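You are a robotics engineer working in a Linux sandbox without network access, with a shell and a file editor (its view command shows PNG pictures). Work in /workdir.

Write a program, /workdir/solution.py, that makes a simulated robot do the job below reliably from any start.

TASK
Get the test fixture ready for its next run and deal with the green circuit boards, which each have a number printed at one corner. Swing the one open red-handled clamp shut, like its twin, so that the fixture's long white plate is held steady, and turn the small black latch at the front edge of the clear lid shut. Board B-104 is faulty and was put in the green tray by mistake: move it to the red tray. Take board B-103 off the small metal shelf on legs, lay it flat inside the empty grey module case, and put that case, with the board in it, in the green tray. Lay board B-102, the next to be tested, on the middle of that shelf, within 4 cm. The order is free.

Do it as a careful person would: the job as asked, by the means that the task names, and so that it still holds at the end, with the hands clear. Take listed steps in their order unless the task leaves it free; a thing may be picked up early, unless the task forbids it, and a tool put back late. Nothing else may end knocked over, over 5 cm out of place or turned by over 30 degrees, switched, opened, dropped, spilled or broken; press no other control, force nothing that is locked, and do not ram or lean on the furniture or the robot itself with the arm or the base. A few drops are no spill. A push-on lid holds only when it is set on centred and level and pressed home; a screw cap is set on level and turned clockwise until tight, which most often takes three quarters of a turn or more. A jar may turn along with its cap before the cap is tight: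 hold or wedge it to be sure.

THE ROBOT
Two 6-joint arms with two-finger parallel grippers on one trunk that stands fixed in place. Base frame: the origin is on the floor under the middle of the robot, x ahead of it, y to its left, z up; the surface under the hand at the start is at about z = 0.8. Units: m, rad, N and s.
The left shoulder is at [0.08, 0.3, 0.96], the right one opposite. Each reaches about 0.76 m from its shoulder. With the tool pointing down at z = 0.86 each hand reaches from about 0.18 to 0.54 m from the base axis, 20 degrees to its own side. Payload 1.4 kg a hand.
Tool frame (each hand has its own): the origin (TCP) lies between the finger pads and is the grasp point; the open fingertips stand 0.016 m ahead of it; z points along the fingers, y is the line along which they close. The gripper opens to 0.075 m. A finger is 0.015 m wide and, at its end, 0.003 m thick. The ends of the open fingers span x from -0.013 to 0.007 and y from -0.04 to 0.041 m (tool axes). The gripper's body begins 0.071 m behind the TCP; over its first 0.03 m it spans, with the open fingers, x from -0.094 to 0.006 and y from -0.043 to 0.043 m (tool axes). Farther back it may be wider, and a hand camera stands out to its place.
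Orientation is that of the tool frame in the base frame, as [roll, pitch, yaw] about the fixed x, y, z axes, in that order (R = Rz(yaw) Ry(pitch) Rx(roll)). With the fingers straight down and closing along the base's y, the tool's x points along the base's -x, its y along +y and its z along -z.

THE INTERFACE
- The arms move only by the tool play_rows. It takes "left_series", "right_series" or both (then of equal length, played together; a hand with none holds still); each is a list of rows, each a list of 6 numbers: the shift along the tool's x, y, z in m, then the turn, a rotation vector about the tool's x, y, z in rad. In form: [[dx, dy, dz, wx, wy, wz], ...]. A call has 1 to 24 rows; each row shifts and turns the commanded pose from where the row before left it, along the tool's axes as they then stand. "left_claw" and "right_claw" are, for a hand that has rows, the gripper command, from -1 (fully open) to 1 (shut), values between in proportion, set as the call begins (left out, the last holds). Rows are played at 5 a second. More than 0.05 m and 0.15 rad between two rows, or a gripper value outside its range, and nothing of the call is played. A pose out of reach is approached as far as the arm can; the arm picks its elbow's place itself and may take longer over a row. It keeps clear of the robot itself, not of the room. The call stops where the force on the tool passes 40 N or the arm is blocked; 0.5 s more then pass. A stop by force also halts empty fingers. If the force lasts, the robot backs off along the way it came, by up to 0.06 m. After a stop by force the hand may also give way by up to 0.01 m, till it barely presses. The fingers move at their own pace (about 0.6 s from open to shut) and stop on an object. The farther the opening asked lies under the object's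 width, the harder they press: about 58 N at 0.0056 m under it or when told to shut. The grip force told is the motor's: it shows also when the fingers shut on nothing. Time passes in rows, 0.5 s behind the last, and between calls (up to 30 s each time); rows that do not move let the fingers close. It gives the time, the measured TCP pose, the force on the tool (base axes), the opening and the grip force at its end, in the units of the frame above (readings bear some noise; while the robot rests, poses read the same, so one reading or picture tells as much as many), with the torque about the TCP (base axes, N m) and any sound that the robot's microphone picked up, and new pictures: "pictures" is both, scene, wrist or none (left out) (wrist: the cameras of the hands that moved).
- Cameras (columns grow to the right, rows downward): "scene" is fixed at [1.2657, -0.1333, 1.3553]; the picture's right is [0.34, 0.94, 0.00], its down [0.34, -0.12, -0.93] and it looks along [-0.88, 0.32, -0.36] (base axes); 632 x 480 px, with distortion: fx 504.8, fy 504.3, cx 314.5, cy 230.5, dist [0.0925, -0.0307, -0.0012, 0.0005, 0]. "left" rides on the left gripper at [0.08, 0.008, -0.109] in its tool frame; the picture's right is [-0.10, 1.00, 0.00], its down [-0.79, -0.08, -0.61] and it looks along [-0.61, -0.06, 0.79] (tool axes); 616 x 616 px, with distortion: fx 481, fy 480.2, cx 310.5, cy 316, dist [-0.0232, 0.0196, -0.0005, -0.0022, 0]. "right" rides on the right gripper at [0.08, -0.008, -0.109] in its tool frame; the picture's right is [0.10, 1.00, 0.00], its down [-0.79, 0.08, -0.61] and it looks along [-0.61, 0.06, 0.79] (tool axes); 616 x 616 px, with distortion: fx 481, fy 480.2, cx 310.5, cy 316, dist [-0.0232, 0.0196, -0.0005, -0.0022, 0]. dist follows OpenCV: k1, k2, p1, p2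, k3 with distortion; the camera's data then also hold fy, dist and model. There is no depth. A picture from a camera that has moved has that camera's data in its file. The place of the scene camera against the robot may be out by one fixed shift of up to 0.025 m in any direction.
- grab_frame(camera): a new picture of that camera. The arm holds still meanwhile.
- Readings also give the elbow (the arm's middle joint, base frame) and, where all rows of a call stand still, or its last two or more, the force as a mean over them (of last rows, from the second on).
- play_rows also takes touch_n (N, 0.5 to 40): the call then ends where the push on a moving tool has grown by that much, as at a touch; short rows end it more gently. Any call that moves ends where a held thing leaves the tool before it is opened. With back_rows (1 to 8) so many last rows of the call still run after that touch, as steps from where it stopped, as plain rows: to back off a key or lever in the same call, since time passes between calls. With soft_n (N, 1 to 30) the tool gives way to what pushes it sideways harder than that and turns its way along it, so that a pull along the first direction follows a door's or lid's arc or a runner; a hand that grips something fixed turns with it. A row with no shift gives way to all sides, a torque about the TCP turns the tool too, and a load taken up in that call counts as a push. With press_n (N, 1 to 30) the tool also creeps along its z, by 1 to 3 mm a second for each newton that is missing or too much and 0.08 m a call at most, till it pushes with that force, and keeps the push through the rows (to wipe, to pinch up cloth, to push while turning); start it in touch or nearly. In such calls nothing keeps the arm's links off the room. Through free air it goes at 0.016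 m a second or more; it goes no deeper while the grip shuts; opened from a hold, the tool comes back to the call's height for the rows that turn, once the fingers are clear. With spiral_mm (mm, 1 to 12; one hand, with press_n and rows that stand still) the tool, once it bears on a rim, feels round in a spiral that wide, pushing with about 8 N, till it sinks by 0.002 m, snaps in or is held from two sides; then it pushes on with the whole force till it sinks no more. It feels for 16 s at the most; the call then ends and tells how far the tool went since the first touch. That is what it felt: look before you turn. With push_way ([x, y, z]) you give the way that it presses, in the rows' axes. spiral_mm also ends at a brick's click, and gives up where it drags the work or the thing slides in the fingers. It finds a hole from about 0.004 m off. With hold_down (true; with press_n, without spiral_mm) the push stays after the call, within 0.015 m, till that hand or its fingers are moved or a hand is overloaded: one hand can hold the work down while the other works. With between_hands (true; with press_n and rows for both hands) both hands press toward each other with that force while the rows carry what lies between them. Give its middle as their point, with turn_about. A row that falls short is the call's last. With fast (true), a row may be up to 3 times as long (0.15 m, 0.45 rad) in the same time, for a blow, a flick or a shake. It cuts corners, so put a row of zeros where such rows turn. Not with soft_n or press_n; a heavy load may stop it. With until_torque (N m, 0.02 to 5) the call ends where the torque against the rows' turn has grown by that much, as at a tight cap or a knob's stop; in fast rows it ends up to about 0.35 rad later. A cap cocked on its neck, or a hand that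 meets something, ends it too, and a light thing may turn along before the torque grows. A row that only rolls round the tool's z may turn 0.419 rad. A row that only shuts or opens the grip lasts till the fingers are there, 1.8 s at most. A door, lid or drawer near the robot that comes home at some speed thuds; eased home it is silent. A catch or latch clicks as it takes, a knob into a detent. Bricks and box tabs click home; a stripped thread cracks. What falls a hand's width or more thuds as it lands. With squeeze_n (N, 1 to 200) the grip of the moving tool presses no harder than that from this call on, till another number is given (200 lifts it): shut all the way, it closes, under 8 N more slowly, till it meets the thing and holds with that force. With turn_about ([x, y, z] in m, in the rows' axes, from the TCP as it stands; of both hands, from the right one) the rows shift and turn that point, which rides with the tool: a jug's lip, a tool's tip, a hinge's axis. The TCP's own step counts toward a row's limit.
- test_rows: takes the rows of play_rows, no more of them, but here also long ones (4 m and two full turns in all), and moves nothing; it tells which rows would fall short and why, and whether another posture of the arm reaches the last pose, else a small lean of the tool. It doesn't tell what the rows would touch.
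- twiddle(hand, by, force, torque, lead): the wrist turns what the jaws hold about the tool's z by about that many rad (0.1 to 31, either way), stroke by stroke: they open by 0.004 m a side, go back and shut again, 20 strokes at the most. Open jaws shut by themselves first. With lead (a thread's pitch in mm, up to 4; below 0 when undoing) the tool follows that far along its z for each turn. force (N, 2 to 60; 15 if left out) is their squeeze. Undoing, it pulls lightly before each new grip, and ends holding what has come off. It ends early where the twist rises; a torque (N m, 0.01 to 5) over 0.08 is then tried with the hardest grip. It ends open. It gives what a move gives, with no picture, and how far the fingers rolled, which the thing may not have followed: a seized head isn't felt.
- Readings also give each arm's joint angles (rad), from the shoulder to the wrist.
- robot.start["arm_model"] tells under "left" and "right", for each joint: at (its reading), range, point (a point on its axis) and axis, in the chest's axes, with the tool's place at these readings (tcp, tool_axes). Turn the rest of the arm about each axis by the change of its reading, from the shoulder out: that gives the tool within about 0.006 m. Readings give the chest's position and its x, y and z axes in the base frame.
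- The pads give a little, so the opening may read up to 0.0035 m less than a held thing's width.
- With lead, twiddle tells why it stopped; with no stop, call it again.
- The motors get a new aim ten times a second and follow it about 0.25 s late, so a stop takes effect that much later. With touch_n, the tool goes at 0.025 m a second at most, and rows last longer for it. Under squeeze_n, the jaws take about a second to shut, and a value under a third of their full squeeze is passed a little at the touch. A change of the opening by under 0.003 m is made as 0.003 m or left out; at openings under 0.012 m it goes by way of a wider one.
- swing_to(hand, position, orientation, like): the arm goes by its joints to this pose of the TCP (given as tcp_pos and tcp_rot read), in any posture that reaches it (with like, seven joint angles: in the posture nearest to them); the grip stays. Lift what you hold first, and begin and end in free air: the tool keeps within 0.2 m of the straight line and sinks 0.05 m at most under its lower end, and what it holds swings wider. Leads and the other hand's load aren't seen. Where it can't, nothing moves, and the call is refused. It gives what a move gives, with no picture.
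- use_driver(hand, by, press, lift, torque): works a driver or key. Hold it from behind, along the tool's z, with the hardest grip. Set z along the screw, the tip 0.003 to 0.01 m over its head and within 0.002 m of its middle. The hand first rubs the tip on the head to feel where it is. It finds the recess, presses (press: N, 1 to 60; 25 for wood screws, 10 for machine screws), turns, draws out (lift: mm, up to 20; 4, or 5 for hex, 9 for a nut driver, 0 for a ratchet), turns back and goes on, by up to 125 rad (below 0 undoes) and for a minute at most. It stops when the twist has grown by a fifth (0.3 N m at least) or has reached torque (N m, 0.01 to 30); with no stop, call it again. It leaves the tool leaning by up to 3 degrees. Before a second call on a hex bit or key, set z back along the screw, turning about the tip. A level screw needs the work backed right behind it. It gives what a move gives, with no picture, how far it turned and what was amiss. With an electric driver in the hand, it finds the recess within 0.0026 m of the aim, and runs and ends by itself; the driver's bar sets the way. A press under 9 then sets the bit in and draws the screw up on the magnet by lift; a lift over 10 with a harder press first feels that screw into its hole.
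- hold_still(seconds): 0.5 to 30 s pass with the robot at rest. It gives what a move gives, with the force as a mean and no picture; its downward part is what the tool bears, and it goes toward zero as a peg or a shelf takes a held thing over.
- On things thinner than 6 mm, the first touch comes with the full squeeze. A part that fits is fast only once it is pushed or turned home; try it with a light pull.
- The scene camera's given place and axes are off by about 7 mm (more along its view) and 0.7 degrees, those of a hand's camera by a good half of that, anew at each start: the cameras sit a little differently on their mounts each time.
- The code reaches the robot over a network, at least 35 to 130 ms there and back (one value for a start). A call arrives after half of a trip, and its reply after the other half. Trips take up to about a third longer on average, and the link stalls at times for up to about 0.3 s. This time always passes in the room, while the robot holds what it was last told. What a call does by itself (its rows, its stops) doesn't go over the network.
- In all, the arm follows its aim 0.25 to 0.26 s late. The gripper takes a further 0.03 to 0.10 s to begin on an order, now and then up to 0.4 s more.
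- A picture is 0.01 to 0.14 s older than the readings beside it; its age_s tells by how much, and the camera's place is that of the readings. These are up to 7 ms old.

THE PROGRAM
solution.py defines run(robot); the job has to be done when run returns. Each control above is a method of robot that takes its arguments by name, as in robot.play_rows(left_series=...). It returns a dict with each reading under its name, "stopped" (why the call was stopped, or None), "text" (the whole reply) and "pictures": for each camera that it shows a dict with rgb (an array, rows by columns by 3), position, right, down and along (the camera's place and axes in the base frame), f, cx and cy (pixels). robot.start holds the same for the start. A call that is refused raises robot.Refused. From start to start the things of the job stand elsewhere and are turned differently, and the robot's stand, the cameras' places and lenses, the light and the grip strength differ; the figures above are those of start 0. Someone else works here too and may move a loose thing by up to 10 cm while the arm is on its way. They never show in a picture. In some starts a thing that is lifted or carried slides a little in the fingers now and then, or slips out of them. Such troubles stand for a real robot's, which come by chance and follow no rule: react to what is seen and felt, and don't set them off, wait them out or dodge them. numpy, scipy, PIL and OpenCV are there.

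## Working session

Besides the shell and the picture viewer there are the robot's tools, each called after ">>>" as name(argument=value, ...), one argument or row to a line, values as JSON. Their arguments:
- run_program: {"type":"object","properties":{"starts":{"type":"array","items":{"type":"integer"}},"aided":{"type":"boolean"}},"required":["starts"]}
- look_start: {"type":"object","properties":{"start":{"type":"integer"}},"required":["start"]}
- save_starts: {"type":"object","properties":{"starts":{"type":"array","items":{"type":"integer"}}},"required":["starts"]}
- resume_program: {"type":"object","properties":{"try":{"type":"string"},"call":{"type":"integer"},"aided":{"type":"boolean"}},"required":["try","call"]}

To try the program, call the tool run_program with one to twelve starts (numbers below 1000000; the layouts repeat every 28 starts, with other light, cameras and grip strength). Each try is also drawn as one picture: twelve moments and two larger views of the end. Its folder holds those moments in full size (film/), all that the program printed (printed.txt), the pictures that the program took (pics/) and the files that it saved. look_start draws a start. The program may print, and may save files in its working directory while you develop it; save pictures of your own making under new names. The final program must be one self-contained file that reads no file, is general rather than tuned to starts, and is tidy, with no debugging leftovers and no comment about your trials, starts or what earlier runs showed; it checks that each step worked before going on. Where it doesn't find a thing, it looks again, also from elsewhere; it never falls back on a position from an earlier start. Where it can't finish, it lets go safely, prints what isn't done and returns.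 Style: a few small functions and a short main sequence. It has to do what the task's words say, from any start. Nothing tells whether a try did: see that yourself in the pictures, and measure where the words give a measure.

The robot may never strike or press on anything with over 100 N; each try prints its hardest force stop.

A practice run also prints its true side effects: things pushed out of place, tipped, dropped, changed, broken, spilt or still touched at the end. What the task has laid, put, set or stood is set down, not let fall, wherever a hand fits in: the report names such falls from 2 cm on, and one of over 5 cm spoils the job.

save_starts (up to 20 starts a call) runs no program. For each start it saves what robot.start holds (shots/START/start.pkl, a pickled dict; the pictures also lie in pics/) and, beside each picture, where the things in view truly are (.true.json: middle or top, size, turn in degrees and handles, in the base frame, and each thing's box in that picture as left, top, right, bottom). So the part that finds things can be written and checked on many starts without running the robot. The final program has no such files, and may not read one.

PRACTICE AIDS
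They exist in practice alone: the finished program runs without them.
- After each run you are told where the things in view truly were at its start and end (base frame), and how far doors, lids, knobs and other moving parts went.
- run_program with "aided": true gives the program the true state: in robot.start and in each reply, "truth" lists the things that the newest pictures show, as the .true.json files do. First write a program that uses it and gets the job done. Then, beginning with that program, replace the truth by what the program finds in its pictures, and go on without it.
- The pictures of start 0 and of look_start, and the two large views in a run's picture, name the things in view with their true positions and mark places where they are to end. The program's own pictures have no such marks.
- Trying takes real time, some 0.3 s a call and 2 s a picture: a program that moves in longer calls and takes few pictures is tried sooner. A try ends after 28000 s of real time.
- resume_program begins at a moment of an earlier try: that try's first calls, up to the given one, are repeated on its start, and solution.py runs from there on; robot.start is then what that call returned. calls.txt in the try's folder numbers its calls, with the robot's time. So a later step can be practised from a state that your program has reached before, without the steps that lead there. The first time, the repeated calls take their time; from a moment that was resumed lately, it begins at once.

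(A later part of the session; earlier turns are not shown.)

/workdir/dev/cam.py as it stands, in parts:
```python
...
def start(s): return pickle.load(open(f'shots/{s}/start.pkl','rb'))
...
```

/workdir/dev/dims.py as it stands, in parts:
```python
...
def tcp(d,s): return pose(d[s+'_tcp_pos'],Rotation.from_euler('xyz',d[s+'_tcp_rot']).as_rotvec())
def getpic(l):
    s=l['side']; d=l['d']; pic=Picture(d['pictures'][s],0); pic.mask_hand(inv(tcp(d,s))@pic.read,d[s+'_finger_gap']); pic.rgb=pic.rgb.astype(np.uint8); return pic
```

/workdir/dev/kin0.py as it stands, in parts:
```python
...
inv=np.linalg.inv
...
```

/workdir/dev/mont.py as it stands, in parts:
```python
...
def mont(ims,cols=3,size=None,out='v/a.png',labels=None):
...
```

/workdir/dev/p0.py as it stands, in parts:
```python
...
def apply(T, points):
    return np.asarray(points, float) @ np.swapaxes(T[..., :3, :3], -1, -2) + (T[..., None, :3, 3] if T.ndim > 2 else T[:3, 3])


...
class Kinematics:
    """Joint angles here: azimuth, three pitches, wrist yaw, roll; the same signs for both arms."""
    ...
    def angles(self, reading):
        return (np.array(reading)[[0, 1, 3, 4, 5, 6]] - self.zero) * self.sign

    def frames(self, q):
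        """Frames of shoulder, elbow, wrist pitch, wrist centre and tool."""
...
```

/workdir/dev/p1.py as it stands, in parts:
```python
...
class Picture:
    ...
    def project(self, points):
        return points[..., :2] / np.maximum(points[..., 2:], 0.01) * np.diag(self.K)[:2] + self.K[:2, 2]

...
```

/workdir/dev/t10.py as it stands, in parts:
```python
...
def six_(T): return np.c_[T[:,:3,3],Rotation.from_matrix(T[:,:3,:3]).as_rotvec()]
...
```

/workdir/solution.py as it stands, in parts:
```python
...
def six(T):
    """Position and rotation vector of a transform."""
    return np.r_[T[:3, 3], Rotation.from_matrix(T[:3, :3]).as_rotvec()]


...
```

```bash
cd /workdir; cat solution.py; cat dev/t10.py; cat dev/mont.py; cat dev/cam.py; cat dev/t4.py; cat tbl.py
```

```text
import cv2
import numpy as np
from scipy.optimize import least_squares
from scipy.spatial.transform import Rotation

inv = np.linalg.inv
norm = np.linalg.norm
DEG = np.pi / 180


def pose2(xyz=(0, 0, 0), rot=None):
    """Homogeneous transform(s) from position(s) and rotation vector(s)."""
    xyz, rot = np.broadcast_arrays(np.asarray(xyz, float), np.zeros(3) if rot is None else rot)
    T = np.zeros(xyz.shape[:-1] + (4, 4))
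    T[..., :3, :3] = Rotation.from_rotvec(rot.reshape(-1, 3).copy()).as_matrix().reshape(xyz.shape + (3,))
    T[..., :3, 3], T[..., 3, 3] = xyz, 1
    return T


def turn(axis, angle):
    """Turn(s) about the x, y or z axis (0, 1, 2)."""
    i, j = (axis + 1) % 3, (axis + 2) % 3
    T = np.tile(np.eye(4), np.shape(angle) + (1, 1))
    T[..., i, i] = T[..., j, j] = np.cos(angle)
    T[..., j, i], T[..., i, j] = np.sin(angle), -np.sin(angle)
    return T


def shift(x=0., y=0., z=0.):
    T = np.eye(4)
    T[:3, 3] = x, y, z
    return T


def six(T):
    """Position and rotation vector of a transform."""
    return np.r_[T[:3, 3], Rotation.from_matrix(T[:3, :3]).as_rotvec()]


def apply(T, points):
    return np.asarray(points, float) @ np.swapaxes(T[..., :3, :3], -1, -2) + (T[..., None, :3, 3] if T.ndim > 2 else T[:3, 3])


def aim(azimuth, tilt, roll=0.):
    """Tool orientation: leaning from straight down by tilt toward azimuth, rolled about the fingers."""
    return turn(2, azimuth) @ turn(1, np.pi - np.asarray(tilt)) @ turn(2, roll)


def at(xyz, T):
    T = np.array(T)
    T[..., :3, 3] = xyz
    return T


class Kinematics:
    """Joint angles here: azimuth, three pitches, wrist yaw, roll; the same signs for both arms."""

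    def __init__(self, start, side):
        m = start["arm_model"][side]
        real = [0, 1, 3, 4, 5, 6]
        p, axis = np.array(m["point"])[real] + start["chest position"], np.array(m["axis"])[real]
        s = np.sign(axis[0, 2])
        self.sign, self.zero = np.array([s, 1, 1, 1, s, s]), np.array([0, 0, 0, 0, np.pi / 2, 0])
        self.limits = np.sort((np.array(m["range"])[real] - self.zero[:, None]) * self.sign[:, None])
        q = self.angles(m["at"])
        wrist = p[5] + axis[5] * ((p[4] - p[5]) @ axis[5])
        self.base = np.r_[p[0, :2], p[1, 2]]
        self.length = [norm(b - a) for a, b in zip([self.base, *p[1:4]], [*p[1:4], wrist])]
        self.bend = q[1] + q[2] - np.arccos((p[3, 2] - p[2, 2]) / self.length[2])
        self.hand = shift(*np.array(m["tool_axes"]) @ (np.add(m["tcp"], start["chest position"]) - wrist))

    def angles(self, reading):
        return (np.array(reading)[[0, 1, 3, 4, 5, 6]] - self.zero) * self.sign

    def frames(self, q):
        """Frames of shoulder, elbow, wrist pitch, wrist centre and tool."""
        q, (l0, l1, l2, l3) = np.moveaxis(q, -1, 0), self.length
        shoulder = shift(*self.base) @ turn(2, q[0]) @ shift(x=l0) @ turn(1, q[1])
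        elbow = shoulder @ shift(z=l1) @ turn(1, q[2] - self.bend)
        pitch = elbow @ shift(z=l2) @ turn(1, q[3] + self.bend)
        wrist = pitch @ shift(z=l3) @ turn(0, q[4])
        return shoulder, elbow, pitch, wrist, wrist @ turn(2, q[5]) @ self.hand

    def solve(self, T):
        """Joint angles for tool pose2(s), and the reach in m that is left (below zero: can't be reached)."""
        l0, l1, l2, l3 = self.length
        w = (T @ inv(self.hand))[..., :3, 3] - self.base
        azimuth = np.arctan2(w[..., 1], w[..., 0])
        R = turn(2, -azimuth) @ T
        pitch = np.arctan2(R[..., 0, 2], R[..., 2, 2]) % (2 * np.pi)
        r, z = np.hypot(w[..., 0], w[..., 1]) - l0 - l3 * np.sin(pitch), w[..., 2] - l3 * np.cos(pitch)
        d = np.hypot(r, z)
        elbow = np.arccos(np.clip((d * d - l1 * l1 - l2 * l2) / (2 * l1 * l2), -1, 1))
        upper = np.arctan2(r, z) - np.arctan2(l2 * np.sin(elbow), l1 + l2 * np.cos(elbow))
        q = np.stack([azimuth, upper, elbow + self.bend, pitch - upper - elbow - self.bend,
                      -np.arcsin(np.clip(R[..., 1, 2], -1, 1)), np.arctan2(R[..., 1, 0], R[..., 1, 1])], -1)
        play = np.minimum(q - self.limits[:, 0], self.limits[:, 1] - q).min(-1)
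        return q, np.minimum(l1 + l2 - d, 0.1 * play)
import numpy as np
from scipy.spatial.transform import Rotation as Rot
def pose(R=None,p=(0,0,0)):
    T=np.eye(4); T[:3,3]=p
    if R is not None: T[:3,:3]=R
    return T
def rv(v): return Rot.from_rotvec(v).as_matrix()
def Rz(a): return rv([0,0,a])
def Ry(a): return rv([0,a,0])
def Rx(a): return rv([a,0,0])
inv=np.linalg.inv
DOWN=np.diag([-1.,1,-1])
def tool_R(az,tilt,roll=0):
    return Rz(np.radians(az))@Ry(-np.radians(tilt))@DOWN@Rz(np.radians(roll))
class Kin:
    def __init__(s,start,side):
        m=start['arm_model'][side]; idx=[0,1,3,4,5,6]
        s.at=np.array(m['at'])[idx]; s.rng=np.array(m['range'])[idx]
        s.pt=np.array(m['point'])[idx]+start['chest position']; s.ax=np.array(m['axis'])[idx]
        s.ax/=np.linalg.norm(s.ax,axis=1)[:,None]
        s.T0=pose(Rot.from_matrix(np.array(m['tool_axes']).T).as_matrix(),np.array(m['tcp'])+start['chest position'])
    def links(s,q):
        T=np.eye(4); out=[]
        for i in range(6):
            R=rv(s.ax[i]*(q[i]-s.at[i])); T=T@pose(R,s.pt[i]-R@s.pt[i]); out.append(T)
        return out
    def fk(s,q): return s.links(q)[-1]@s.T0
    def jac(s,q):
        L=s.links(q); p=(L[-1]@s.T0)[:3,3]; J=np.zeros((6,6))
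        for i in range(6):
            a=L[i][:3,:3]@s.ax[i]; o=L[i][:3,:3]@s.pt[i]+L[i][:3,3]
            J[:3,i]=np.cross(a,p-o); J[3:,i]=a
        return J
    def ik(s,T,q=None):
        q=s.at.copy() if q is None else np.array(q,float)
        W=np.diag([1,1,1,.2,.2,.2])
        for it in range(150):
            C=s.fk(q); e=np.r_[T[:3,3]-C[:3,3],Rot.from_matrix(T[:3,:3]@C[:3,:3].T).as_rotvec()]
            if np.abs(W@e).max()<1e-4: return q
            J=W@s.jac(q); d=np.linalg.solve(J.T@J+1e-4*np.eye(6),J.T@W@e)
            q=np.clip(q+d*min(1,.3/np.abs(d).max()),s.rng[:,0],s.rng[:,1])
        return None
class Hand:
    def __init__(s,robot,side):
        s.r=robot; s.side=side; s.k=Kin(robot.start,side); s.read(robot.start); s.cmd=s.T.copy()
    def read(s,d):
        s.d=d; s.T=pose(Rot.from_euler('xyz',d[s.side+'_tcp_rot']).as_matrix(),d[s.side+'_tcp_pos'])
        s.q=np.array(d[s.side+'_joint angles'])[[0,1,3,4,5,6]]
    def rows(s,poses):
        out=[]
        for T in poses:
            D=inv(s.cmd)@T; out.append([*map(float,D[:3,3]),*map(float,Rot.from_matrix(D[:3,:3]).as_rotvec())]); s.cmd=T
        return out
    def play(s,rows,claw=None,pictures=None,**kw):
        for i in range(0,len(rows),24):
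            a={s.side+'_series':rows[i:i+24],**kw}
            if claw is not None: a[s.side+'_claw']=claw
            if pictures and i+24>=len(rows): a['pictures']=pictures
            d=s.r.play_rows(**a); s.read(d)
            if d['stopped']: print('STOP',d['stopped']); break
        return d
    def line(s,T,step=.03,**kw):
        w=Rot.from_matrix(s.cmd[:3,:3].T@T[:3,:3]).as_rotvec(); dp=T[:3,3]-s.cmd[:3,3]
        n=int(max(np.linalg.norm(dp)/step,np.linalg.norm(w)/.12))+1
        return s.play(s.rows([pose(s.cmd[:3,:3]@rv(w*t),s.cmd[:3,3]+dp*t) for t in np.arange(1,n+1)/n])+[[0]*6]*2,**kw)
    def joints(s,T,**kw):
        q0=s.k.ik(s.cmd,s.q); q1=s.k.ik(T,q0)
        if q1 is None: q1=s.k.ik(T)
        if q1 is None: print('no ik',T[:3,3]); return None
        n=int(np.abs(q1-q0).sum()/.12)+1
        return s.play(s.rows([s.k.fk(q0+(q1-q0)*t) for t in np.arange(1,n+1)/n])+[[0]*6]*2,**kw)
import pickle
def run(robot):
    np.set_printoptions(precision=4,suppress=True,linewidth=150)
    H=dict(left=Hand(robot,'left'),right=Hand(robot,'right')); log=[]
    rng=np.random.default_rng(1)
    tr=robot.start['truth']; tr=tr['things'] if isinstance(tr,dict) else tr
    boards=[t for t in tr if t['name']=='circuit board']
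    def go(h,T,tag,line=False,pic='wrist',**kw):
        d=(h.line if line else h.joints)(T,pictures=pic,**kw)
        if d is not None: log.append(dict(tag=tag,side=h.side,cmd=h.cmd.copy(),d=d))
    for s,h in H.items(): go(h,pose(tool_R(0,10),(.3,h.T[1,3],1.02)),'up',True)
    for s,h in H.items():
        k=Kinematics(robot.start,s); poses=[]
        for b in boards:
            c=np.array(b['centre']); n=0
            for it in range(3000):
                rad=np.arctan2(*(c-k.base)[1::-1])
                R=aim(rad+rng.uniform(-1.5,1.5),rng.uniform(-10,45)*DEG,rng.uniform(-1.2,1.2)*(rng.random()<.4))
                back=rng.uniform(.07,.2)
                T=R.copy(); T[:3,3]=c-R[:3,:3]@[.04-.1*back,0,back]
                q,m=k.solve(T); cam=apply(T,[.08,0,-.109])
                low=.89 if T[0,3]<.42 and abs(T[1,3]-boards[0]['centre'][1]-.1)<.3 else 1.02
                if m>.01 and T[2,3]>low and cam[2]>low+.02 and cam[0]>.14 and cam[2]-c[2]>.09 and k.frames(q)[3][0,3]<(.43 if T[2,3]<1 else 1):
                    poses.append(T); n+=1
                    if n>=7: break
        for T in poses:
            if h.cmd[2,3]<1.0 and (np.linalg.norm(h.cmd[:2,3]-T[:2,3])>.1):
                U=h.cmd.copy(); 
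                for dz in (.12,.09,.06,.03):
                    U[2,3]=h.cmd[2,3]+dz
                    if k.solve(U)[1]>0: h.line(U); break
            go(h,T,'cal')
        go(h,pose(tool_R(0,10),(.3,k.base[1],1.02)),'up',pic=None)
        # small steps
        for ax in range(3):
            for sg in (1,-1):
                for i in range(5):
                    U=h.cmd.copy(); U[ax,3]+=.003*sg; go(h,U,'step',True,pic=None)
        go(h,pose(tool_R(40*np.sign(k.base[1]),10),(.25,k.base[1]*1.5,1.02)),'park',pic=None)
    pickle.dump(log,open('log.pkl','wb'))
from dims import *
from mont import mont
from t4 import draw
np.set_printoptions(precision=2,suppress=True,linewidth=200)
def six_(T): return np.c_[T[:,:3,3],Rotation.from_matrix(T[:,:3,:3]).as_rotvec()]
def calibrated(st,run):
    "list of (pic, true camera pose, log entry)"
    log=pickle.load(open(f'runs/{run}/log.pkl','rb')); D=pickle.load(open(f'dev/cal{st}.pkl','rb')); d0=pickle.load(open(f'shots/{st}/start.pkl','rb')); out=[]
    for side in('left','right'):
        k=Kinematics(d0,side); O=[o for o in D if o['side']==side and o['score']>.62]
        for o in O: o['qq']=k.solve(o['tcp'])[0]; o['L']=np.linalg.cholesky(inv(inv(o['info'])+np.diag([1e-3]*3+[.005]*3)**2)).T
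        o={n:np.array([o[n] for o in O]) for n in O[0]}; S=np.array([[.03]*6,[.004]*3+[.01]*3,[.01]*3+[.005]*3])
        def cam(x,q,m): p=x.reshape(3,6)*S; return pose(p[2,:3],p[2,3:])@k.frames(q+p[0])[-1]@m@pose(p[1,:3],p[1,3:])
        f=lambda x:np.r_[np.einsum('nij,nj->ni',o['L'],six_(inv(o['T'])@inv(cam(x,o['qq'],o['mount']))@o['B'])).ravel(),x]
        x=least_squares(f,np.zeros(18),loss='soft_l1',f_scale=2).x
        for l in log:
            if l['side']==side and side in l['d'].get('pictures',{}) and 'left_tcp_pos' in l['d']:
                pic=getpic(l); T=tcp(l['d'],side); out.append((pic,cam(x,k.solve(T)[0],inv(T)@pic.read),l))
    return out
def truth(st):
    T={}
    for c in('scene','left','right'):
        for t in json.load(open(f'shots/{st}/pics/000_{c}.true.json'))['things']: T[t['name']]=t
    return T
def case(t):
    a,b,h,ia,ib,fl,sx,sy,s0,s1=t
    return Shape([(-a,a,-b,-ib,0,h),(-a,a,ib,b,0,h),(-a,-ia,-b,b,0,h),(ia,a,-b,b,0,h),(-a,a,-b,b,0,fl),(a,sx,-sy,sy,s0,s1)],
        [(-a,a,-b,b,h),(-a,a,-b,b,0,1),(-ia,ia,-ib,ib,h),(-ia,ia,-ib,ib,fl),(a+.3,sx,-sy,sy,s1),(a+.3,sx,-sy,sy,s0,1)],piece=12.3)
def tray(t):
    a,b,h,ia,ib,fl,a0,b0,h2=t
    return Shape([(-a0,a0,-b0,-ib,0,h),(-a0,a0,ib,b0,0,h),(-a0,-ia,-b0,b0,0,h),(ia,a0,-b0,b0,0,h)],
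        [(-a,a,-b,b,h,-1),(-a0,a0,-b0,b0,0,1),(-ia,ia,-ib,ib,h2,1),(-ia,ia,-ib,ib,fl)],piece=16.3)
def shelf(t):
    a,b,th=t
    return Shape([(-a,a,-b,b,-th,0)],[(-a,a,-b,b,0),(-a,a,-b,b,-th,1)],piece=14)
if __name__=='__main__':
  views={st:calibrated(st,run) for run,st in (('004_start11',11),('004_start12',12),('003_start0',0))}; ims=[]
  for name,make,th in (('grey module case',case,[52,41,15,49,38,3,69,14,0.5,13]),('reject tray',tray,[85,75,21,81,71,3,85,75,21]),('pick-off shelf',shelf,[64,64,5])):
    obs=[]
    for st,V in views.items():
        tr=truth(st); P=[]
        if make is case: t=tr[name]; P=[pose(t['centre'][:2]+[.8],[0,0,(t['yaw']+90)*DEG])@shift(-.0085)]
        if make is tray: P=[pose(t['centre'][:2]+[.8],[0,0,(t['yaw']+90)*DEG]) for t in (tr['reject tray'],tr['pass tray'])]
        if make is shelf: P=[shift(*tr[name]['top'])@shift(y=-.011)]
        for pic,C,l in V:
            for B in P:
                G=inv(C)@B; uv=pic.project(G[:3,3])
                if not(40<uv[0]<580 and 10<uv[1]<330) or G[2,3]>.42: continue
                T,s,info=fit_edges(pic,make(th),G,[.003]*3+[.012]*3)
                if s>.4 and len(pic.dbgw)>25: obs.append([pic,T])
    print(name,len(obs)); th=refine_dims(make,th,obs,iters=5,pose_prior=(.002,.01))
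    for o in obs[::max(1,len(obs)//4)][:4]: fit_edges(o[0],make(th),o[1],[.001]*3+[.005]*3); ims.append(draw(o[0])[:410])
  mont(ims,cols=4,size=(462,308))
import cv2,numpy as np,sys
def mont(ims,cols=3,size=None,out='v/a.png',labels=None):
    ims=[cv2.imread(i) if isinstance(i,str) else i.copy() for i in ims]
    if size is None: size=ims[0].shape[1::-1]
    ims=[cv2.resize(i,size,interpolation=cv2.INTER_AREA if i.shape[1]>size[0] else cv2.INTER_CUBIC) for i in ims]
    if labels:
        for i,l in zip(ims,labels): cv2.putText(i,str(l),(4,16),0,.5,(0,255,255),1,cv2.LINE_AA)
    while len(ims)%cols: ims.append(np.zeros_like(ims[0]))
    cv2.imwrite(out,np.vstack([np.hstack(ims[i:i+cols]) for i in range(0,len(ims),cols)]))
import cv2,numpy as np,pickle
from kin0 import *
np.set_printoptions(precision=4,suppress=True,linewidth=160)
def Kof(p): return np.array([[p['f'],0,p['cx']],[0,p['fy'],p['cy']],[0,0,1.]])
def Tof(p): return pose(Rot.from_matrix(np.c_[p['right'],p['down'],p['along']]).as_matrix(),p['position'])
def und(p): return cv2.undistort(p['rgb'][...,::-1].copy(),Kof(p),np.array(p['dist']))
def crop(im,x0,y0,x1,y1,s,grid=20):
    c=cv2.resize(im[y0:y1,x0:x1],None,fx=s,fy=s,interpolation=cv2.INTER_CUBIC)
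    if grid:
        for x in range((x0//grid+1)*grid,x1,grid):
            X=int((x-x0+.5)*s); cv2.line(c,(X,0),(X,8),(0,255,255),1); cv2.putText(c,str(x),(X-12,20),0,.4,(0,0,255),1)
        for y in range((y0//grid+1)*grid,y1,grid):
            Y=int((y-y0+.5)*s); cv2.line(c,(0,Y),(8,Y),(0,255,255),1); cv2.putText(c,str(y),(10,Y+4),0,.4,(0,0,255),1)
    return c
def proj(K,T,P):
    Q=np.asarray(P,float)@T[:3,:3].T+T[:3,3]; return Q[...,:2]/Q[...,2:]*[K[0,0],K[1,1]]+K[:2,2]
def rect(p,Tplane,u,v,s,Tc=None,step=.02):
    "picture warped on the x-y plane of Tplane; u,v ranges in m; s px per m"
    Tc=Tof(p) if Tc is None else Tc
    U,V=np.meshgrid(np.arange(u[0],u[1],1/s),np.arange(v[1],v[0],-1/s))
    q=proj(Kof(p),inv(Tc)@Tplane,np.stack([U,V,0*U],-1)).astype(np.float32)
    im=cv2.remap(und(p),q[...,0],q[...,1],cv2.INTER_CUBIC)
    o=im.copy()
    for x in np.arange(np.ceil(u[0]/step)*step,u[1],step):
        X=int((x-u[0])*s); cv2.line(o,(X,0),(X,o.shape[0]),(0,255,255),1); cv2.putText(im,'%d'%round(x*1000),(X-10,12),0,.35,(0,0,255),1)
    for y in np.arange(np.ceil(v[0]/step)*step,v[1],step):
        Y=int((v[1]-y)*s); cv2.line(o,(0,Y),(o.shape[1],Y),(0,255,255),1); cv2.putText(im,'%d'%round(y*1000),(0,Y),0,.35,(0,0,255),1)
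    return cv2.addWeighted(im,.8,o,.2,0)
def tcp(d,side): return pose(Rot.from_euler('xyz',d[side+'_tcp_rot']).as_matrix(),d[side+'_tcp_pos'])
def start(s): return pickle.load(open(f'shots/{s}/start.pkl','rb'))
def gam(im,g=.6): return (255*(im/255.)**g).astype(np.uint8)
import sys,json,pickle,time; sys.path.insert(0,'dev')
from p1 import *
from mont import mont
np.set_printoptions(precision=2,suppress=True,linewidth=160)
def tcp(d,s): return pose(d[s+'_tcp_pos'],Rotation.from_euler('xyz',d[s+'_tcp_rot']).as_rotvec())
def draw(pic,im=None):
    im=pic.rgb[...,::-1].astype(np.uint8).copy() if im is None else im
    for a,b,w in zip(*pic.dbg,pic.dbgw): cv2.line(im,tuple((a*16).astype(int)),tuple((b*16).astype(int)),(0,int(255*w),255-int(255*w)),1,cv2.LINE_AA,4)
    return im
if __name__=='__main__':
  ims=[]
  for run,st in (('004_start11',11),('004_start12',12),('003_start0',0)):
    log=pickle.load(open(f'runs/{run}/log.pkl','rb')); out=[]
    th=json.load(open(f'shots/{st}/pics/000_scene.true.json'))['things']
    B=[pose(t['centre'][:2]+[t['foot_top_z'][0]],[0,0,t['yaw']*DEG]) for t in th if t['name']=='circuit board']
    for i,l in enumerate(log):
        s=l['side']; d=l['d']
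        if s not in d.get('pictures',{}) or 'left_tcp_pos' not in d: continue
        pic=Picture(d['pictures'][s],0); mount=inv(tcp(d,s))@pic.read; pic.mask_hand(mount,d[s+'_finger_gap'])
        for bi,b in enumerate(B):
            G=inv(pic.read)@b; uv=pic.project(G[:3,3])
            if not(60<uv[0]<560 and 30<uv[1]<330) or G[2,3]>.36: continue
            best=(None,0,None); t0=time.time()
            for dx in (0,-.014,.014,-.028,.028):
              for dy in (0,-.014,.014,-.028,.028):
                if best[1]>.68: break
                r=fit_edges(pic,BOARD,shift(dx,dy)@G,[.006]*3+[.04]*3)
                if r[1]>best[1] and len(pic.dbgw)>35: best=r; im=draw(pic)
            if best[1]==0: continue
            C=b@inv(best[0]); 
            if st==-1: print(i,s,bi,round(best[1],2),1000*((C@inv(mount))[:3,3]-tcp(d,s)[:3,3]),six(C@inv(pic.read))[3:]/DEG,round(time.time()-t0,1))
            ims.append(im)
            out.append(dict(i=i,side=s,b=bi,B=b,T=best[0],score=best[1],info=best[2],q=d[s+'_joint angles'],tcp=tcp(d,s),mount=mount,cmd=l['cmd']))
    pickle.dump(out,open(f'dev/cal{st}.pkl','wb'))
  mont(ims[:24:3],cols=4,size=(450,450))
import json,glob
for s in range(28):
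    T={}
    seen=[]
    for c in ['scene','left','right']:
        for t in json.load(open(f'shots/{s}/pics/000_{c}.true.json'))['things']:
            k=(t['name'],tuple(t.get('centre',t.get('top'))))
            if k in seen: continue
            seen.append(k)
            T.setdefault(t['name'],[]).append(t)
    print('==',s, json.load(open(f'shots/{s}/pics/000_scene.json'))['position'])
    for n,l in T.items():
        if n in('programming lead','flash button','programming plug','module cover','pass tray'): continue
        for t in l:
            print('   ',n,t.get('centre',t.get('top')),t.get('yaw',''),t.get('pivot',''),t.get('axis',''),t.get('now',''),t.get('handles',''))
```

View /workdir/start0/pics/000_scene.png

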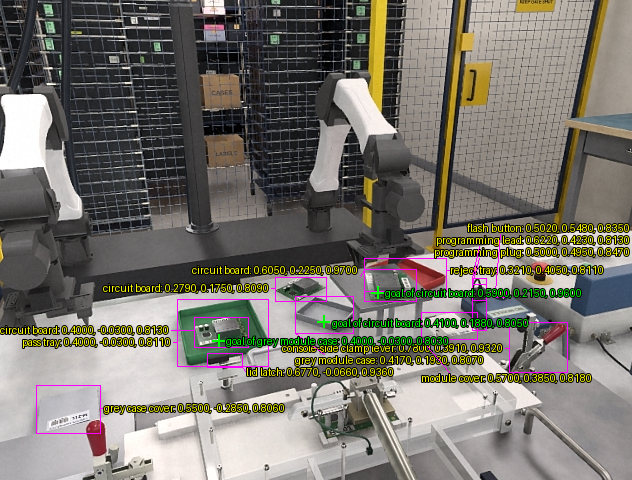

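```bash
cd /workdir; python3 - <<'E'
import json
T={}
for c in ['scene','left','right']:
    j=json.load(open(f'shots/0/pics/000_{c}.true.json'))
    for t in j['things']:
        t.pop('box',None)
        print(c,t)
E
python3 - <<'E'
import sys; sys.path.insert(0,'/workdir/dev')
from mont import mont
import glob
f=sorted(glob.glob('/workdir/runs/003_start0/pics/*.png')); print(len(f), f[:3])
mont([f[i] for i in (2,9,12,13,15,16,17,21,22,23,18,19)],cols=4,size=(462,462),out='/workdir/v/a.png')
E
```

```text
scene {'name': 'console-side clamp lever', 'centre': [0.78, 0.391, 0.932], 'handles': [[0.78, 0.406, 0.941]], 'moves': 'turns', 'axis': [-1.0, 0.0, 0.0], 'pivot': [0.78, 0.346, 0.9], 'now': 58.0, 'shut_open': [0.0, 58.0]}
scene {'name': 'lid latch', 'centre': [0.677, -0.066, 0.936], 'handles': [[0.677, -0.073, 0.94]], 'moves': 'turns', 'axis': [0.0, 0.0, 1.0], 'pivot': [0.678, -0.065, 0.891], 'now': 90.0, 'shut_open': [0.0, 90.0]}
scene {'name': 'circuit board', 'centre': [0.4, -0.03, 0.813], 'size': [0.094, 0.072, 0.018], 'yaw': 90.0, 'tilt': 0, 'foot_top_z': [0.804, 0.822]}
scene {'name': 'circuit board', 'centre': [0.605, 0.225, 0.97], 'size': [0.094, 0.072, 0.018], 'yaw': -19.0, 'tilt': 0, 'foot_top_z': [0.961, 0.979]}
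scene {'name': 'grey module case', 'centre': [0.417, 0.193, 0.807], 'size': [0.082, 0.121, 0.015], 'yaw': -50.0, 'tilt': 0, 'foot_top_z': [0.8, 0.815]}
scene {'name': 'green tray', 'top': [0.4, -0.03, 0.803], 'size': [0.138, 0.158], 'yaw': 90.0}
scene {'name': 'circuit board', 'centre': [0.279, 0.175, 0.809], 'size': [0.094, 0.072, 0.018], 'yaw': 115.0, 'tilt': 0, 'foot_top_z': [0.8, 0.818]}
scene {'name': 'pick-off shelf', 'top': [0.59, 0.226, 0.961], 'size': [0.104, 0.126], 'yaw': 90.0}
scene {'name': 'reject tray', 'centre': [0.321, 0.405, 0.811], 'size': [0.15, 0.17, 0.022], 'yaw': 18.0, 'tilt': 0, 'foot_top_z': [0.8, 0.822]}
scene {'name': 'grey case cover', 'centre': [0.55, -0.285, 0.806], 'size': [0.082, 0.104, 0.012], 'yaw': 94.0, 'tilt': 0, 'foot_top_z': [0.8, 0.812]}
scene {'name': 'electronics module', 'centre': [0.562, 0.385, 0.81], 'size': [0.082, 0.121, 0.02], 'yaw': 93.0, 'tilt': 0, 'foot_top_z': [0.8, 0.82]}
scene {'name': 'module cover', 'centre': [0.57, 0.385, 0.818], 'size': [0.082, 0.104, 0.012], 'yaw': 93.0, 'tilt': 0, 'foot_top_z': [0.812, 0.824]}
scene {'name': 'programming plug', 'centre': [0.5, 0.495, 0.847], 'size': [0.022, 0.014, 0.037], 'yaw': 90.0, 'tilt': 0, 'foot_top_z': [0.829, 0.866]}
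scene {'name': 'programming lead', 'centre': [0.622, 0.423, 0.813], 'corners': [[0.5, 0.495, 0.866], [0.649, 0.296, 0.802], [0.674, 0.339, 0.802], [0.639, 0.531, 0.806]], 'top_z': 0.883}
scene {'name': 'flash button', 'centre': [0.502, 0.548, 0.835], 'handles': [[0.502, 0.548, 0.839]], 'moves': 'slides', 'axis': [0.0, 0.0, -1.0], 'now': -0.0, 'shut_open': [0.0, 0.004]}
scene {'name': 'pass tray', 'centre': [0.4, -0.03, 0.811], 'size': [0.15, 0.17, 0.022], 'yaw': 90.0, 'tilt': 0, 'foot_top_z': [0.8, 0.822]}
left {'name': 'console-side clamp lever', 'centre': [0.78, 0.391, 0.932], 'handles': [[0.78, 0.406, 0.941]], 'moves': 'turns', 'axis': [-1.0, 0.0, 0.0], 'pivot': [0.78, 0.346, 0.9], 'now': 58.0, 'shut_open': [0.0, 58.0]}
left {'name': 'lid latch', 'centre': [0.677, -0.066, 0.936], 'handles': [[0.677, -0.073, 0.94]], 'moves': 'turns', 'axis': [0.0, 0.0, 1.0], 'pivot': [0.678, -0.065, 0.891], 'now': 90.0, 'shut_open': [0.0, 90.0]}
left {'name': 'circuit board', 'centre': [0.4, -0.03, 0.813], 'size': [0.094, 0.072, 0.018], 'yaw': 90.0, 'tilt': 0, 'foot_top_z': [0.804, 0.822]}
left {'name': 'circuit board', 'centre': [0.605, 0.225, 0.97], 'size': [0.094, 0.072, 0.018], 'yaw': -19.0, 'tilt': 0, 'foot_top_z': [0.961, 0.979]}
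left {'name': 'grey module case', 'centre': [0.417, 0.193, 0.807], 'size': [0.082, 0.121, 0.015], 'yaw': -50.0, 'tilt': 0, 'foot_top_z': [0.8, 0.815]}
left {'name': 'green tray', 'top': [0.4, -0.03, 0.803], 'size': [0.138, 0.158], 'yaw': 90.0}
left {'name': 'circuit board', 'centre': [0.279, 0.175, 0.809], 'size': [0.094, 0.072, 0.018], 'yaw': 115.0, 'tilt': 0, 'foot_top_z': [0.8, 0.818]}
left {'name': 'pick-off shelf', 'top': [0.59, 0.226, 0.961], 'size': [0.104, 0.126], 'yaw': 90.0}
left {'name': 'reject tray', 'centre': [0.321, 0.405, 0.811], 'size': [0.15, 0.17, 0.022], 'yaw': 18.0, 'tilt': 0, 'foot_top_z': [0.8, 0.822]}
left {'name': 'grey case cover', 'centre': [0.55, -0.285, 0.806], 'size': [0.082, 0.104, 0.012], 'yaw': 94.0, 'tilt': 0, 'foot_top_z': [0.8, 0.812]}
left {'name': 'electronics module', 'centre': [0.562, 0.385, 0.81], 'size': [0.082, 0.121, 0.02], 'yaw': 93.0, 'tilt': 0, 'foot_top_z': [0.8, 0.82]}
left {'name': 'module cover', 'centre': [0.57, 0.385, 0.818], 'size': [0.082, 0.104, 0.012], 'yaw': 93.0, 'tilt': 0, 'foot_top_z': [0.812, 0.824]}
left {'name': 'programming plug', 'centre': [0.5, 0.495, 0.847], 'size': [0.022, 0.014, 0.037], 'yaw': 90.0, 'tilt': 0, 'foot_top_z': [0.829, 0.866]}
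left {'name': 'programming lead', 'centre': [0.622, 0.423, 0.813], 'corners': [[0.5, 0.495, 0.866], [0.649, 0.296, 0.802], [0.674, 0.339, 0.802], [0.639, 0.531, 0.806]], 'top_z': 0.883}
left {'name': 'flash button', 'centre': [0.502, 0.548, 0.835], 'handles': [[0.502, 0.548, 0.839]], 'moves': 'slides', 'axis': [0.0, 0.0, -1.0], 'now': -0.0, 'shut_open': [0.0, 0.004]}
left {'name': 'pass tray', 'centre': [0.4, -0.03, 0.811], 'size': [0.15, 0.17, 0.022], 'yaw': 90.0, 'tilt': 0, 'foot_top_z': [0.8, 0.822]}
right {'name': 'console-side clamp lever', 'centre': [0.78, 0.391, 0.932], 'handles': [[0.78, 0.406, 0.941]], 'moves': 'turns', 'axis': [-1.0, 0.0, 0.0], 'pivot': [0.78, 0.346, 0.9], 'now': 58.0, 'shut_open': [0.0, 58.0]}
right {'name': 'lid latch', 'centre': [0.677, -0.066, 0.936], 'handles': [[0.677, -0.073, 0.94]], 'moves': 'turns', 'axis': [0.0, 0.0, 1.0], 'pivot': [0.678, -0.065, 0.891], 'now': 90.0, 'shut_open': [0.0, 90.0]}
right {'name': 'circuit board', 'centre': [0.4, -0.03, 0.813], 'size': [0.094, 0.072, 0.018], 'yaw': 90.0, 'tilt': 0, 'foot_top_z': [0.804, 0.822]}
right {'name': 'circuit board', 'centre': [0.605, 0.225, 0.97], 'size': [0.094, 0.072, 0.018], 'yaw': -19.0, 'tilt': 0, 'foot_top_z': [0.961, 0.979]}
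right {'name': 'grey module case', 'centre': [0.417, 0.193, 0.807], 'size': [0.082, 0.121, 0.015], 'yaw': -50.0, 'tilt': 0, 'foot_top_z': [0.8, 0.815]}
right {'name': 'green tray', 'top': [0.4, -0.03, 0.803], 'size': [0.138, 0.158], 'yaw': 90.0}
right {'name': 'circuit board', 'centre': [0.279, 0.175, 0.809], 'size': [0.094, 0.072, 0.018], 'yaw': 115.0, 'tilt': 0, 'foot_top_z': [0.8, 0.818]}
right {'name': 'pick-off shelf', 'top': [0.59, 0.226, 0.961], 'size': [0.104, 0.126], 'yaw': 90.0}
right {'name': 'reject tray', 'centre': [0.321, 0.405, 0.811], 'size': [0.15, 0.17, 0.022], 'yaw': 18.0, 'tilt': 0, 'foot_top_z': [0.8, 0.822]}
right {'name': 'grey case cover', 'centre': [0.55, -0.285, 0.806], 'size': [0.082, 0.104, 0.012], 'yaw': 94.0, 'tilt': 0, 'foot_top_z': [0.8, 0.812]}
right {'name': 'electronics module', 'centre': [0.562, 0.385, 0.81], 'size': [0.082, 0.121, 0.02], 'yaw': 93.0, 'tilt': 0, 'foot_top_z': [0.8, 0.82]}
right {'name': 'module cover', 'centre': [0.57, 0.385, 0.818], 'size': [0.082, 0.104, 0.012], 'yaw': 93.0, 'tilt': 0, 'foot_top_z': [0.812, 0.824]}
right {'name': 'programming plug', 'centre': [0.5, 0.495, 0.847], 'size': [0.022, 0.014, 0.037], 'yaw': 90.0, 'tilt': 0, 'foot_top_z': [0.829, 0.866]}
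right {'name': 'programming lead', 'centre': [0.622, 0.423, 0.813], 'corners': [[0.5, 0.495, 0.866], [0.649, 0.296, 0.802], [0.674, 0.339, 0.802], [0.639, 0.531, 0.806]], 'top_z': 0.883}
right {'name': 'flash button', 'centre': [0.502, 0.548, 0.835], 'handles': [[0.502, 0.548, 0.839]], 'moves': 'slides', 'axis': [0.0, 0.0, -1.0], 'now': -0.0, 'shut_open': [0.0, 0.004]}
right {'name': 'pass tray', 'centre': [0.4, -0.03, 0.811], 'size': [0.15, 0.17, 0.022], 'yaw': 90.0, 'tilt': 0, 'foot_top_z': [0.8, 0.822]}
31 ['/workdir/runs/003_start0/pics/000_left.png', '/workdir/runs/003_start0/pics/000_right.png', '/workdir/runs/003_start0/pics/000_scene.png']
```

View /workdir/v/a.png

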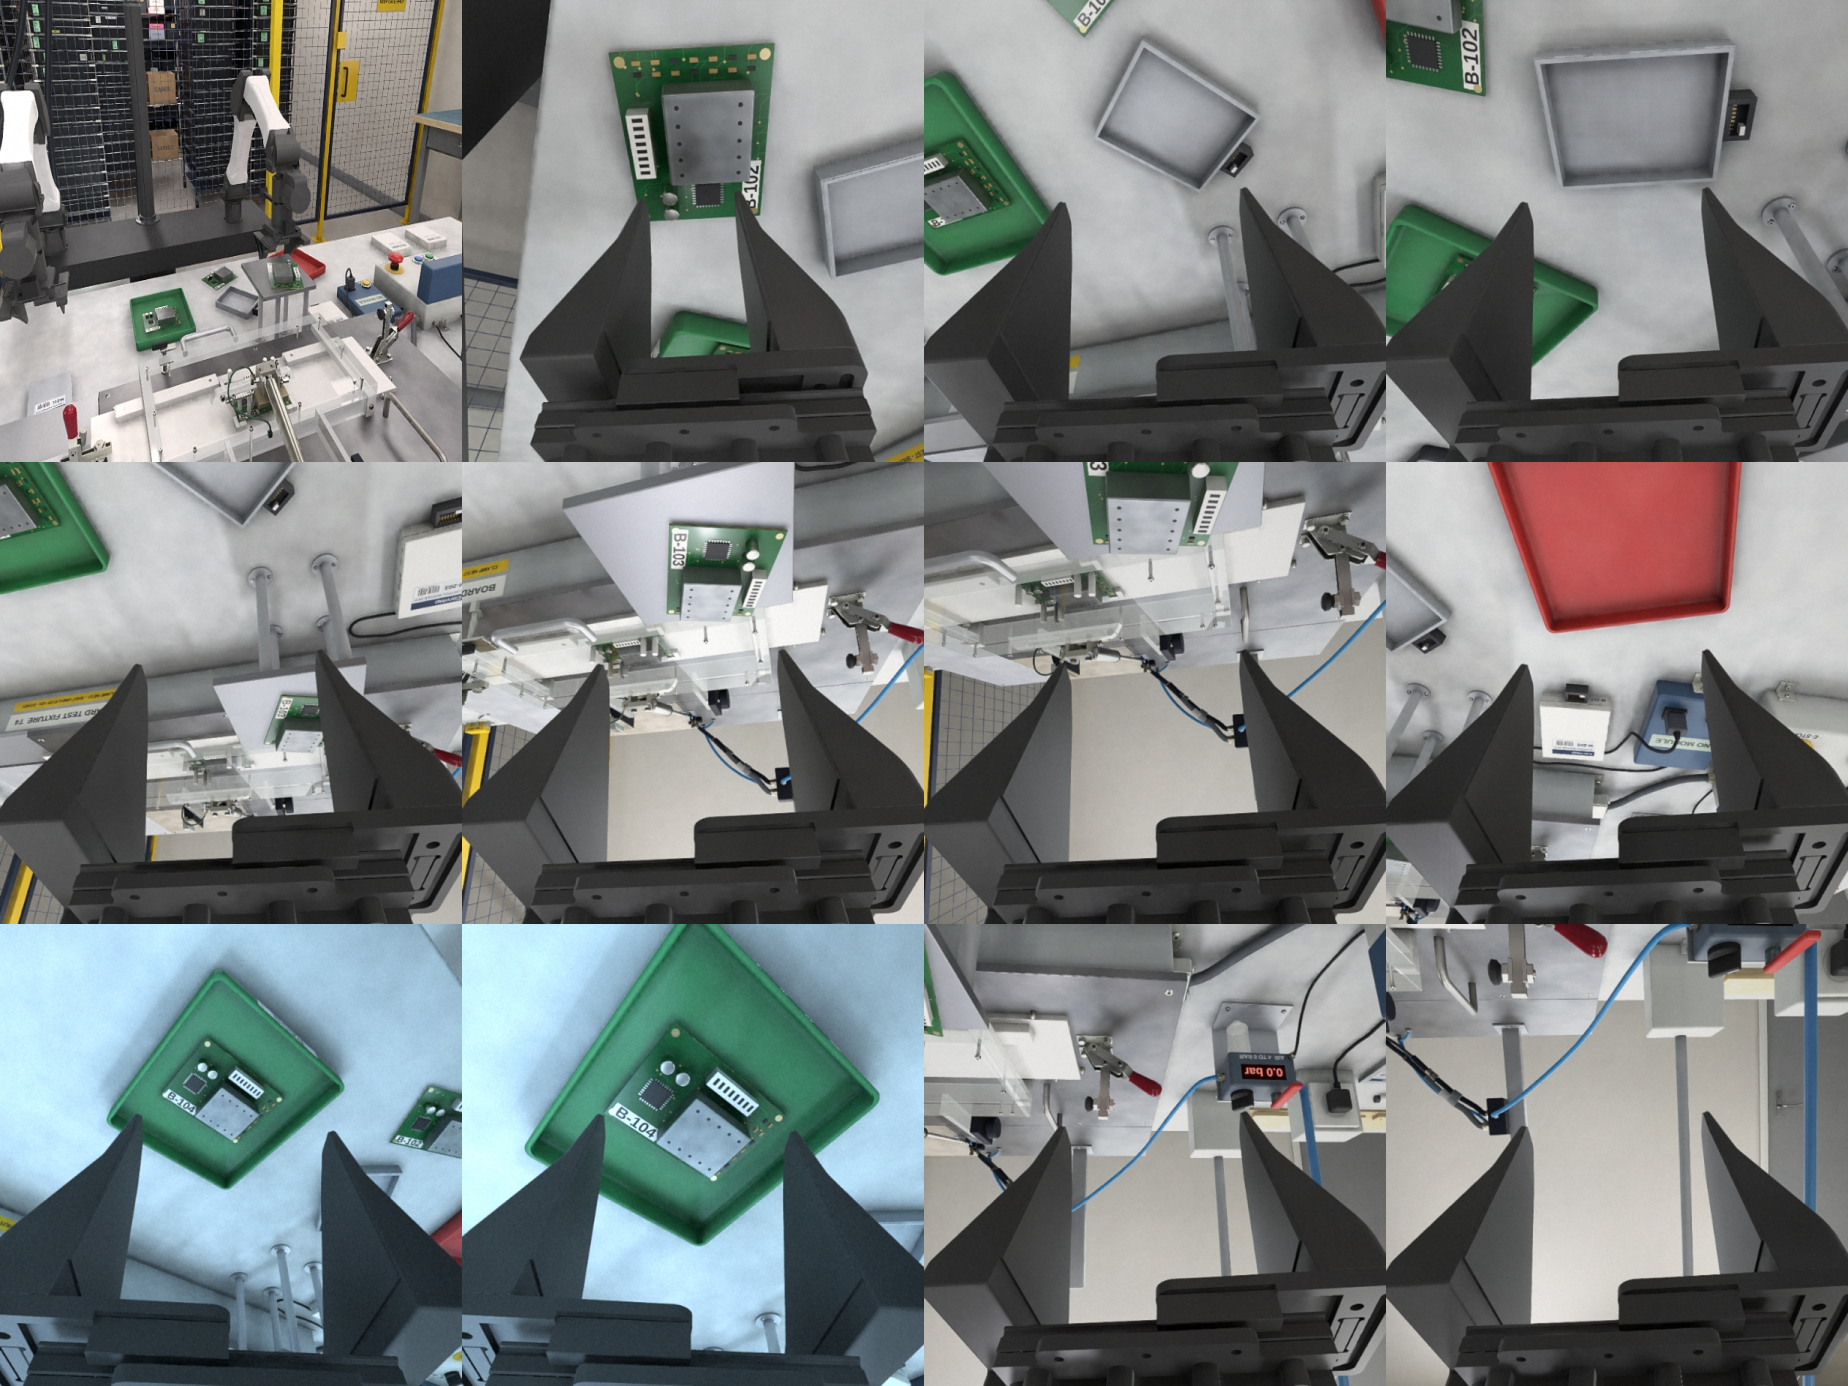

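```bash
cd /workdir; cat > dev/t11.py <<'E'
from t10 import *
ims=[]
for run,st in (('004_start11',11),('004_start12',12),('003_start0',0)):
    log=pickle.load(open(f'runs/{run}/log.pkl','rb'))
    for side in('left','right'):
        L=[l for l in log if l['side']==side and side in l['d'].get('pictures',{}) and 'left_tcp_pos' in l['d'] and l['d'][side+'_finger_gap']>.074][:5]
        P=[getpic(l) for l in L]; mount=inv(tcp(L[0]['d'],side))@P[0].read
        M=np.max([p.rgb for p in P],0)
        print(st,side,[l['d'][side+'_finger_gap'] for l in L], six(mount)[:3]*1000)
        for s in(-1,1):
            u,v=P[0].project(apply(inv(mount),[.006,s*.039,.016])).astype(int)
            c=cv2.resize(M[v-30:v+50,u-40:u+40,::-1].astype(np.uint8),None,fx=4,fy=4,interpolation=cv2.INTER_CUBIC)
            cv2.circle(c,(162,122),2,(0,0,255),-1); ims.append(c)
mont(ims,cols=4)
E
python3 dev/t11.py
```

```text
11 left [0.075, 0.075, 0.0748, 0.0745, 0.075] [  80.67    7.68 -108.95]
11 right [0.075, 0.075, 0.075, 0.075, 0.075] [  80.01   -6.53 -109.62]
12 left [0.0751, 0.0751, 0.0748, 0.0751, 0.0751] [  79.98    8.44 -109.18]
12 right [0.0751, 0.0751, 0.0751, 0.0751, 0.0751] [  79.26   -9.1  -109.3 ]
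0 left [0.075, 0.075, 0.075, 0.075, 0.075] [  80.09    7.16 -109.35]
0 right [0.075, 0.075, 0.075, 0.075, 0.075] [  80.94   -7.11 -109.41]
```

View /workdir/v/a.png

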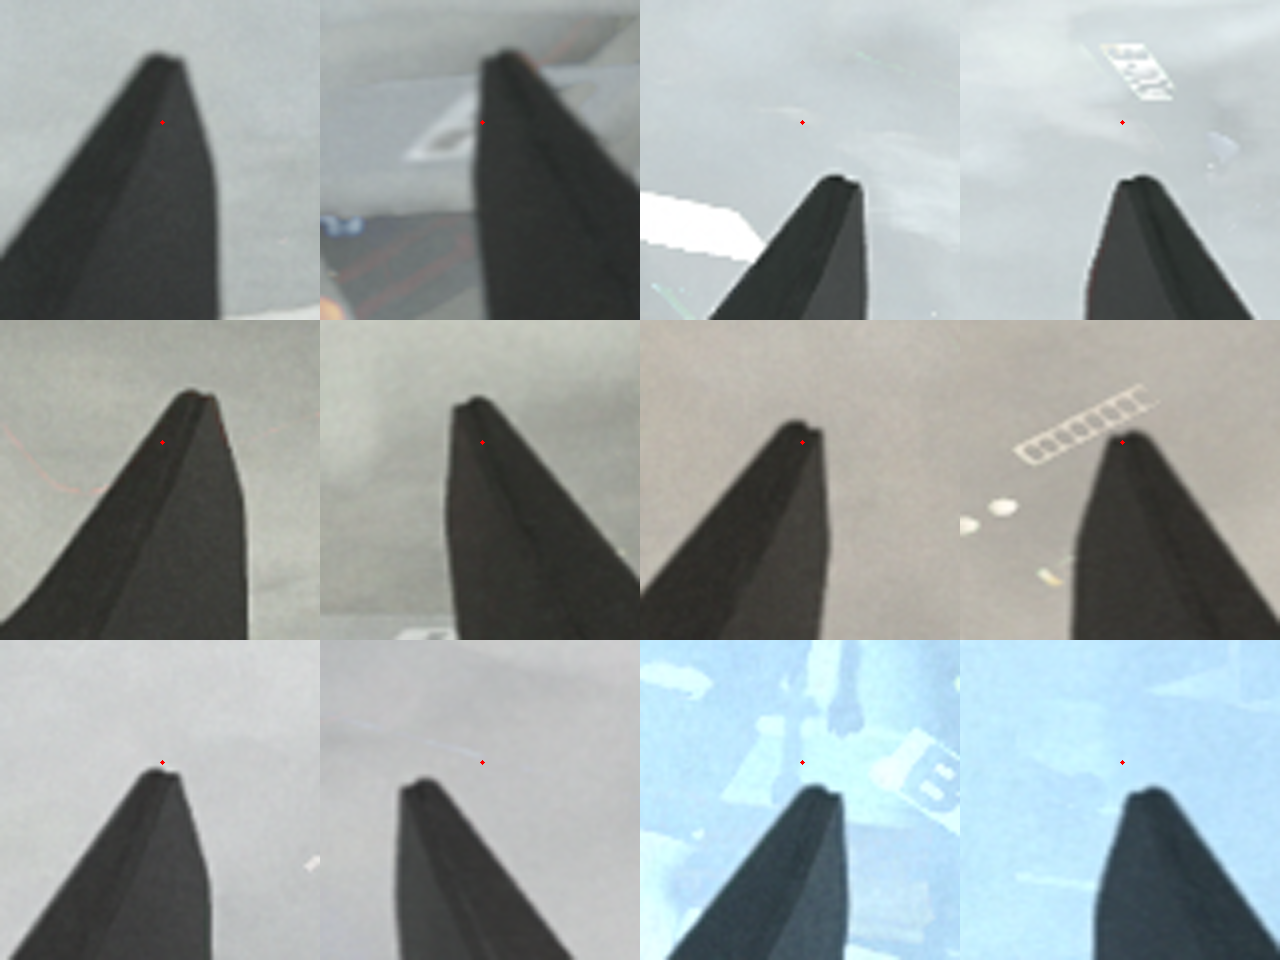

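```bash
cd /workdir; cat > dev/t11.py <<'E'
from t10 import *
for run,st in (('004_start11',11),('004_start12',12),('003_start0',0)):
    log=pickle.load(open(f'runs/{run}/log.pkl','rb')); d0=pickle.load(open(f'shots/{st}/start.pkl','rb'))
    for side in('left','right'):
        k=Kinematics(d0,side)
        L=[l for l in log if l['side']==side and side in l['d'].get('pictures',{}) and 'left_tcp_pos' in l['d']]
        P=[getpic(l) for l in L]
        m1=six_(np.array([inv(tcp(l['d'],side))@p.read for l,p in zip(L,P)])); m2=six_(np.array([inv(k.frames(k.angles(l['d'][side+'_joint angles']))[-1])@p.read for l,p in zip(L,P)]))
        print(st,side,m1.mean(0)*1000,m1.std(0)*1000,'|',m2.mean(0)*1000,m2.std(0)*1000)
print(L[0]['d']['text']); print({k:v for k,v in L[0]['d']['pictures'][side].items() if k!='rgb'})
E
python3 dev/t11.py
```

```text
11 left [  80.13    7.61 -109.17 -497.69 -547.91 1601.4 ] [0.24 0.19 0.15 1.13 1.04 0.79] | [  80.01    7.65 -109.17 -497.5  -547.51 1601.38] [0.29 0.22 0.21 0.73 1.31 0.82]
11 right [  79.63   -7.41 -109.03 -533.19 -483.49 1414.46] [0.54 0.61 0.27 0.86 1.09 0.66] | [  79.62   -7.4  -109.19 -533.01 -483.91 1414.72] [0.53 0.59 0.3  1.04 1.41 0.82]
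12 left [  80.35    7.98 -109.37 -494.77 -546.6  1600.73] [0.22 0.22 0.2  0.79 1.42 1.13] | [  80.36    7.85 -109.25 -495.05 -546.86 1600.92] [0.23 0.25 0.23 1.37 2.   1.3 ]
12 right [  80.18   -8.7  -109.44 -534.07 -482.31 1416.6 ] [0.9  0.37 0.28 1.68 1.22 0.86] | [  80.29   -8.75 -109.39 -533.98 -482.52 1416.47] [0.93 0.4  0.29 1.84 1.27 1.11]
0 left [  80.05    7.59 -109.18 -496.65 -548.56 1602.59] [0.28 0.24 0.16 1.07 0.84 0.98] | [  80.16    7.73 -109.16 -496.21 -548.63 1602.44] [0.29 0.21 0.22 0.82 1.07 0.93]
0 right [  80.22   -6.64 -109.42 -532.42 -484.76 1415.73] [0.5  0.36 0.4  0.79 1.03 0.43] | [  80.23   -6.42 -109.63 -532.77 -485.52 1415.69] [0.61 0.31 0.37 0.85 0.84 0.69]
time: 4.0
left_tcp_pos: [0.3296, 0.3014, 0.9952]
left_tcp_rot: [3.137, -0.009, 3.141]
left_wrist_force: [-0.1, -0.4, -1.7]
left_mean force: [-0.17, 0.23, -1.72]
left_ft_torque: [0.05, 0.0, 0.0]
left_finger_gap: 0.075
left_gripper_force: 0.0
left_joint angles: [-0.002, 0.168, 0.0, 1.585, 1.398, 1.576, -0.002]
left_elbow: [0.124, 0.3, 1.22]
right_tcp_pos: [0.3306, -0.2997, 0.9947]
right_tcp_rot: [-3.138, -0.012, -3.138]
right_wrist_force: [0.0, -0.4, -1.4]
right_mean force: [0.58, 0.46, -1.63]
right_ft_torque: [0.0, 0.0, -0.01]
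right_finger_gap: 0.075
right_gripper_force: 0.1
right_joint angles: [0.003, 0.175, 0.0, 1.58, 1.4, 1.574, -0.002]
right_elbow: [0.1259, -0.3, 1.2198]
right joints allow a turn about the tool's z of: [2.094, -2.094]
chest position: [0.0001, -0.0002, 0.96]
chest axes: [[1.0, 0.0, 0.0], [0.0, 1.0, 0.0], [0.0, 0.0, 1.0]]
{'position': array([ 0.25, -0.31,  1.11]), 'right': array([-0.1 ,  0.99, -0.  ]), 'down': array([0.79, 0.08, 0.6 ]), 'along': array([ 0.6 ,  0.06, -0.8 ]), 'f': 481.0, 'cx': 310.5, 'cy': 316.0, 'fy': 480.2, 'dist': array([-0.02,  0.02, -0.  , -0.  ,  0.  ]), 'model': 'radial', 'age_s': 0.021}
```

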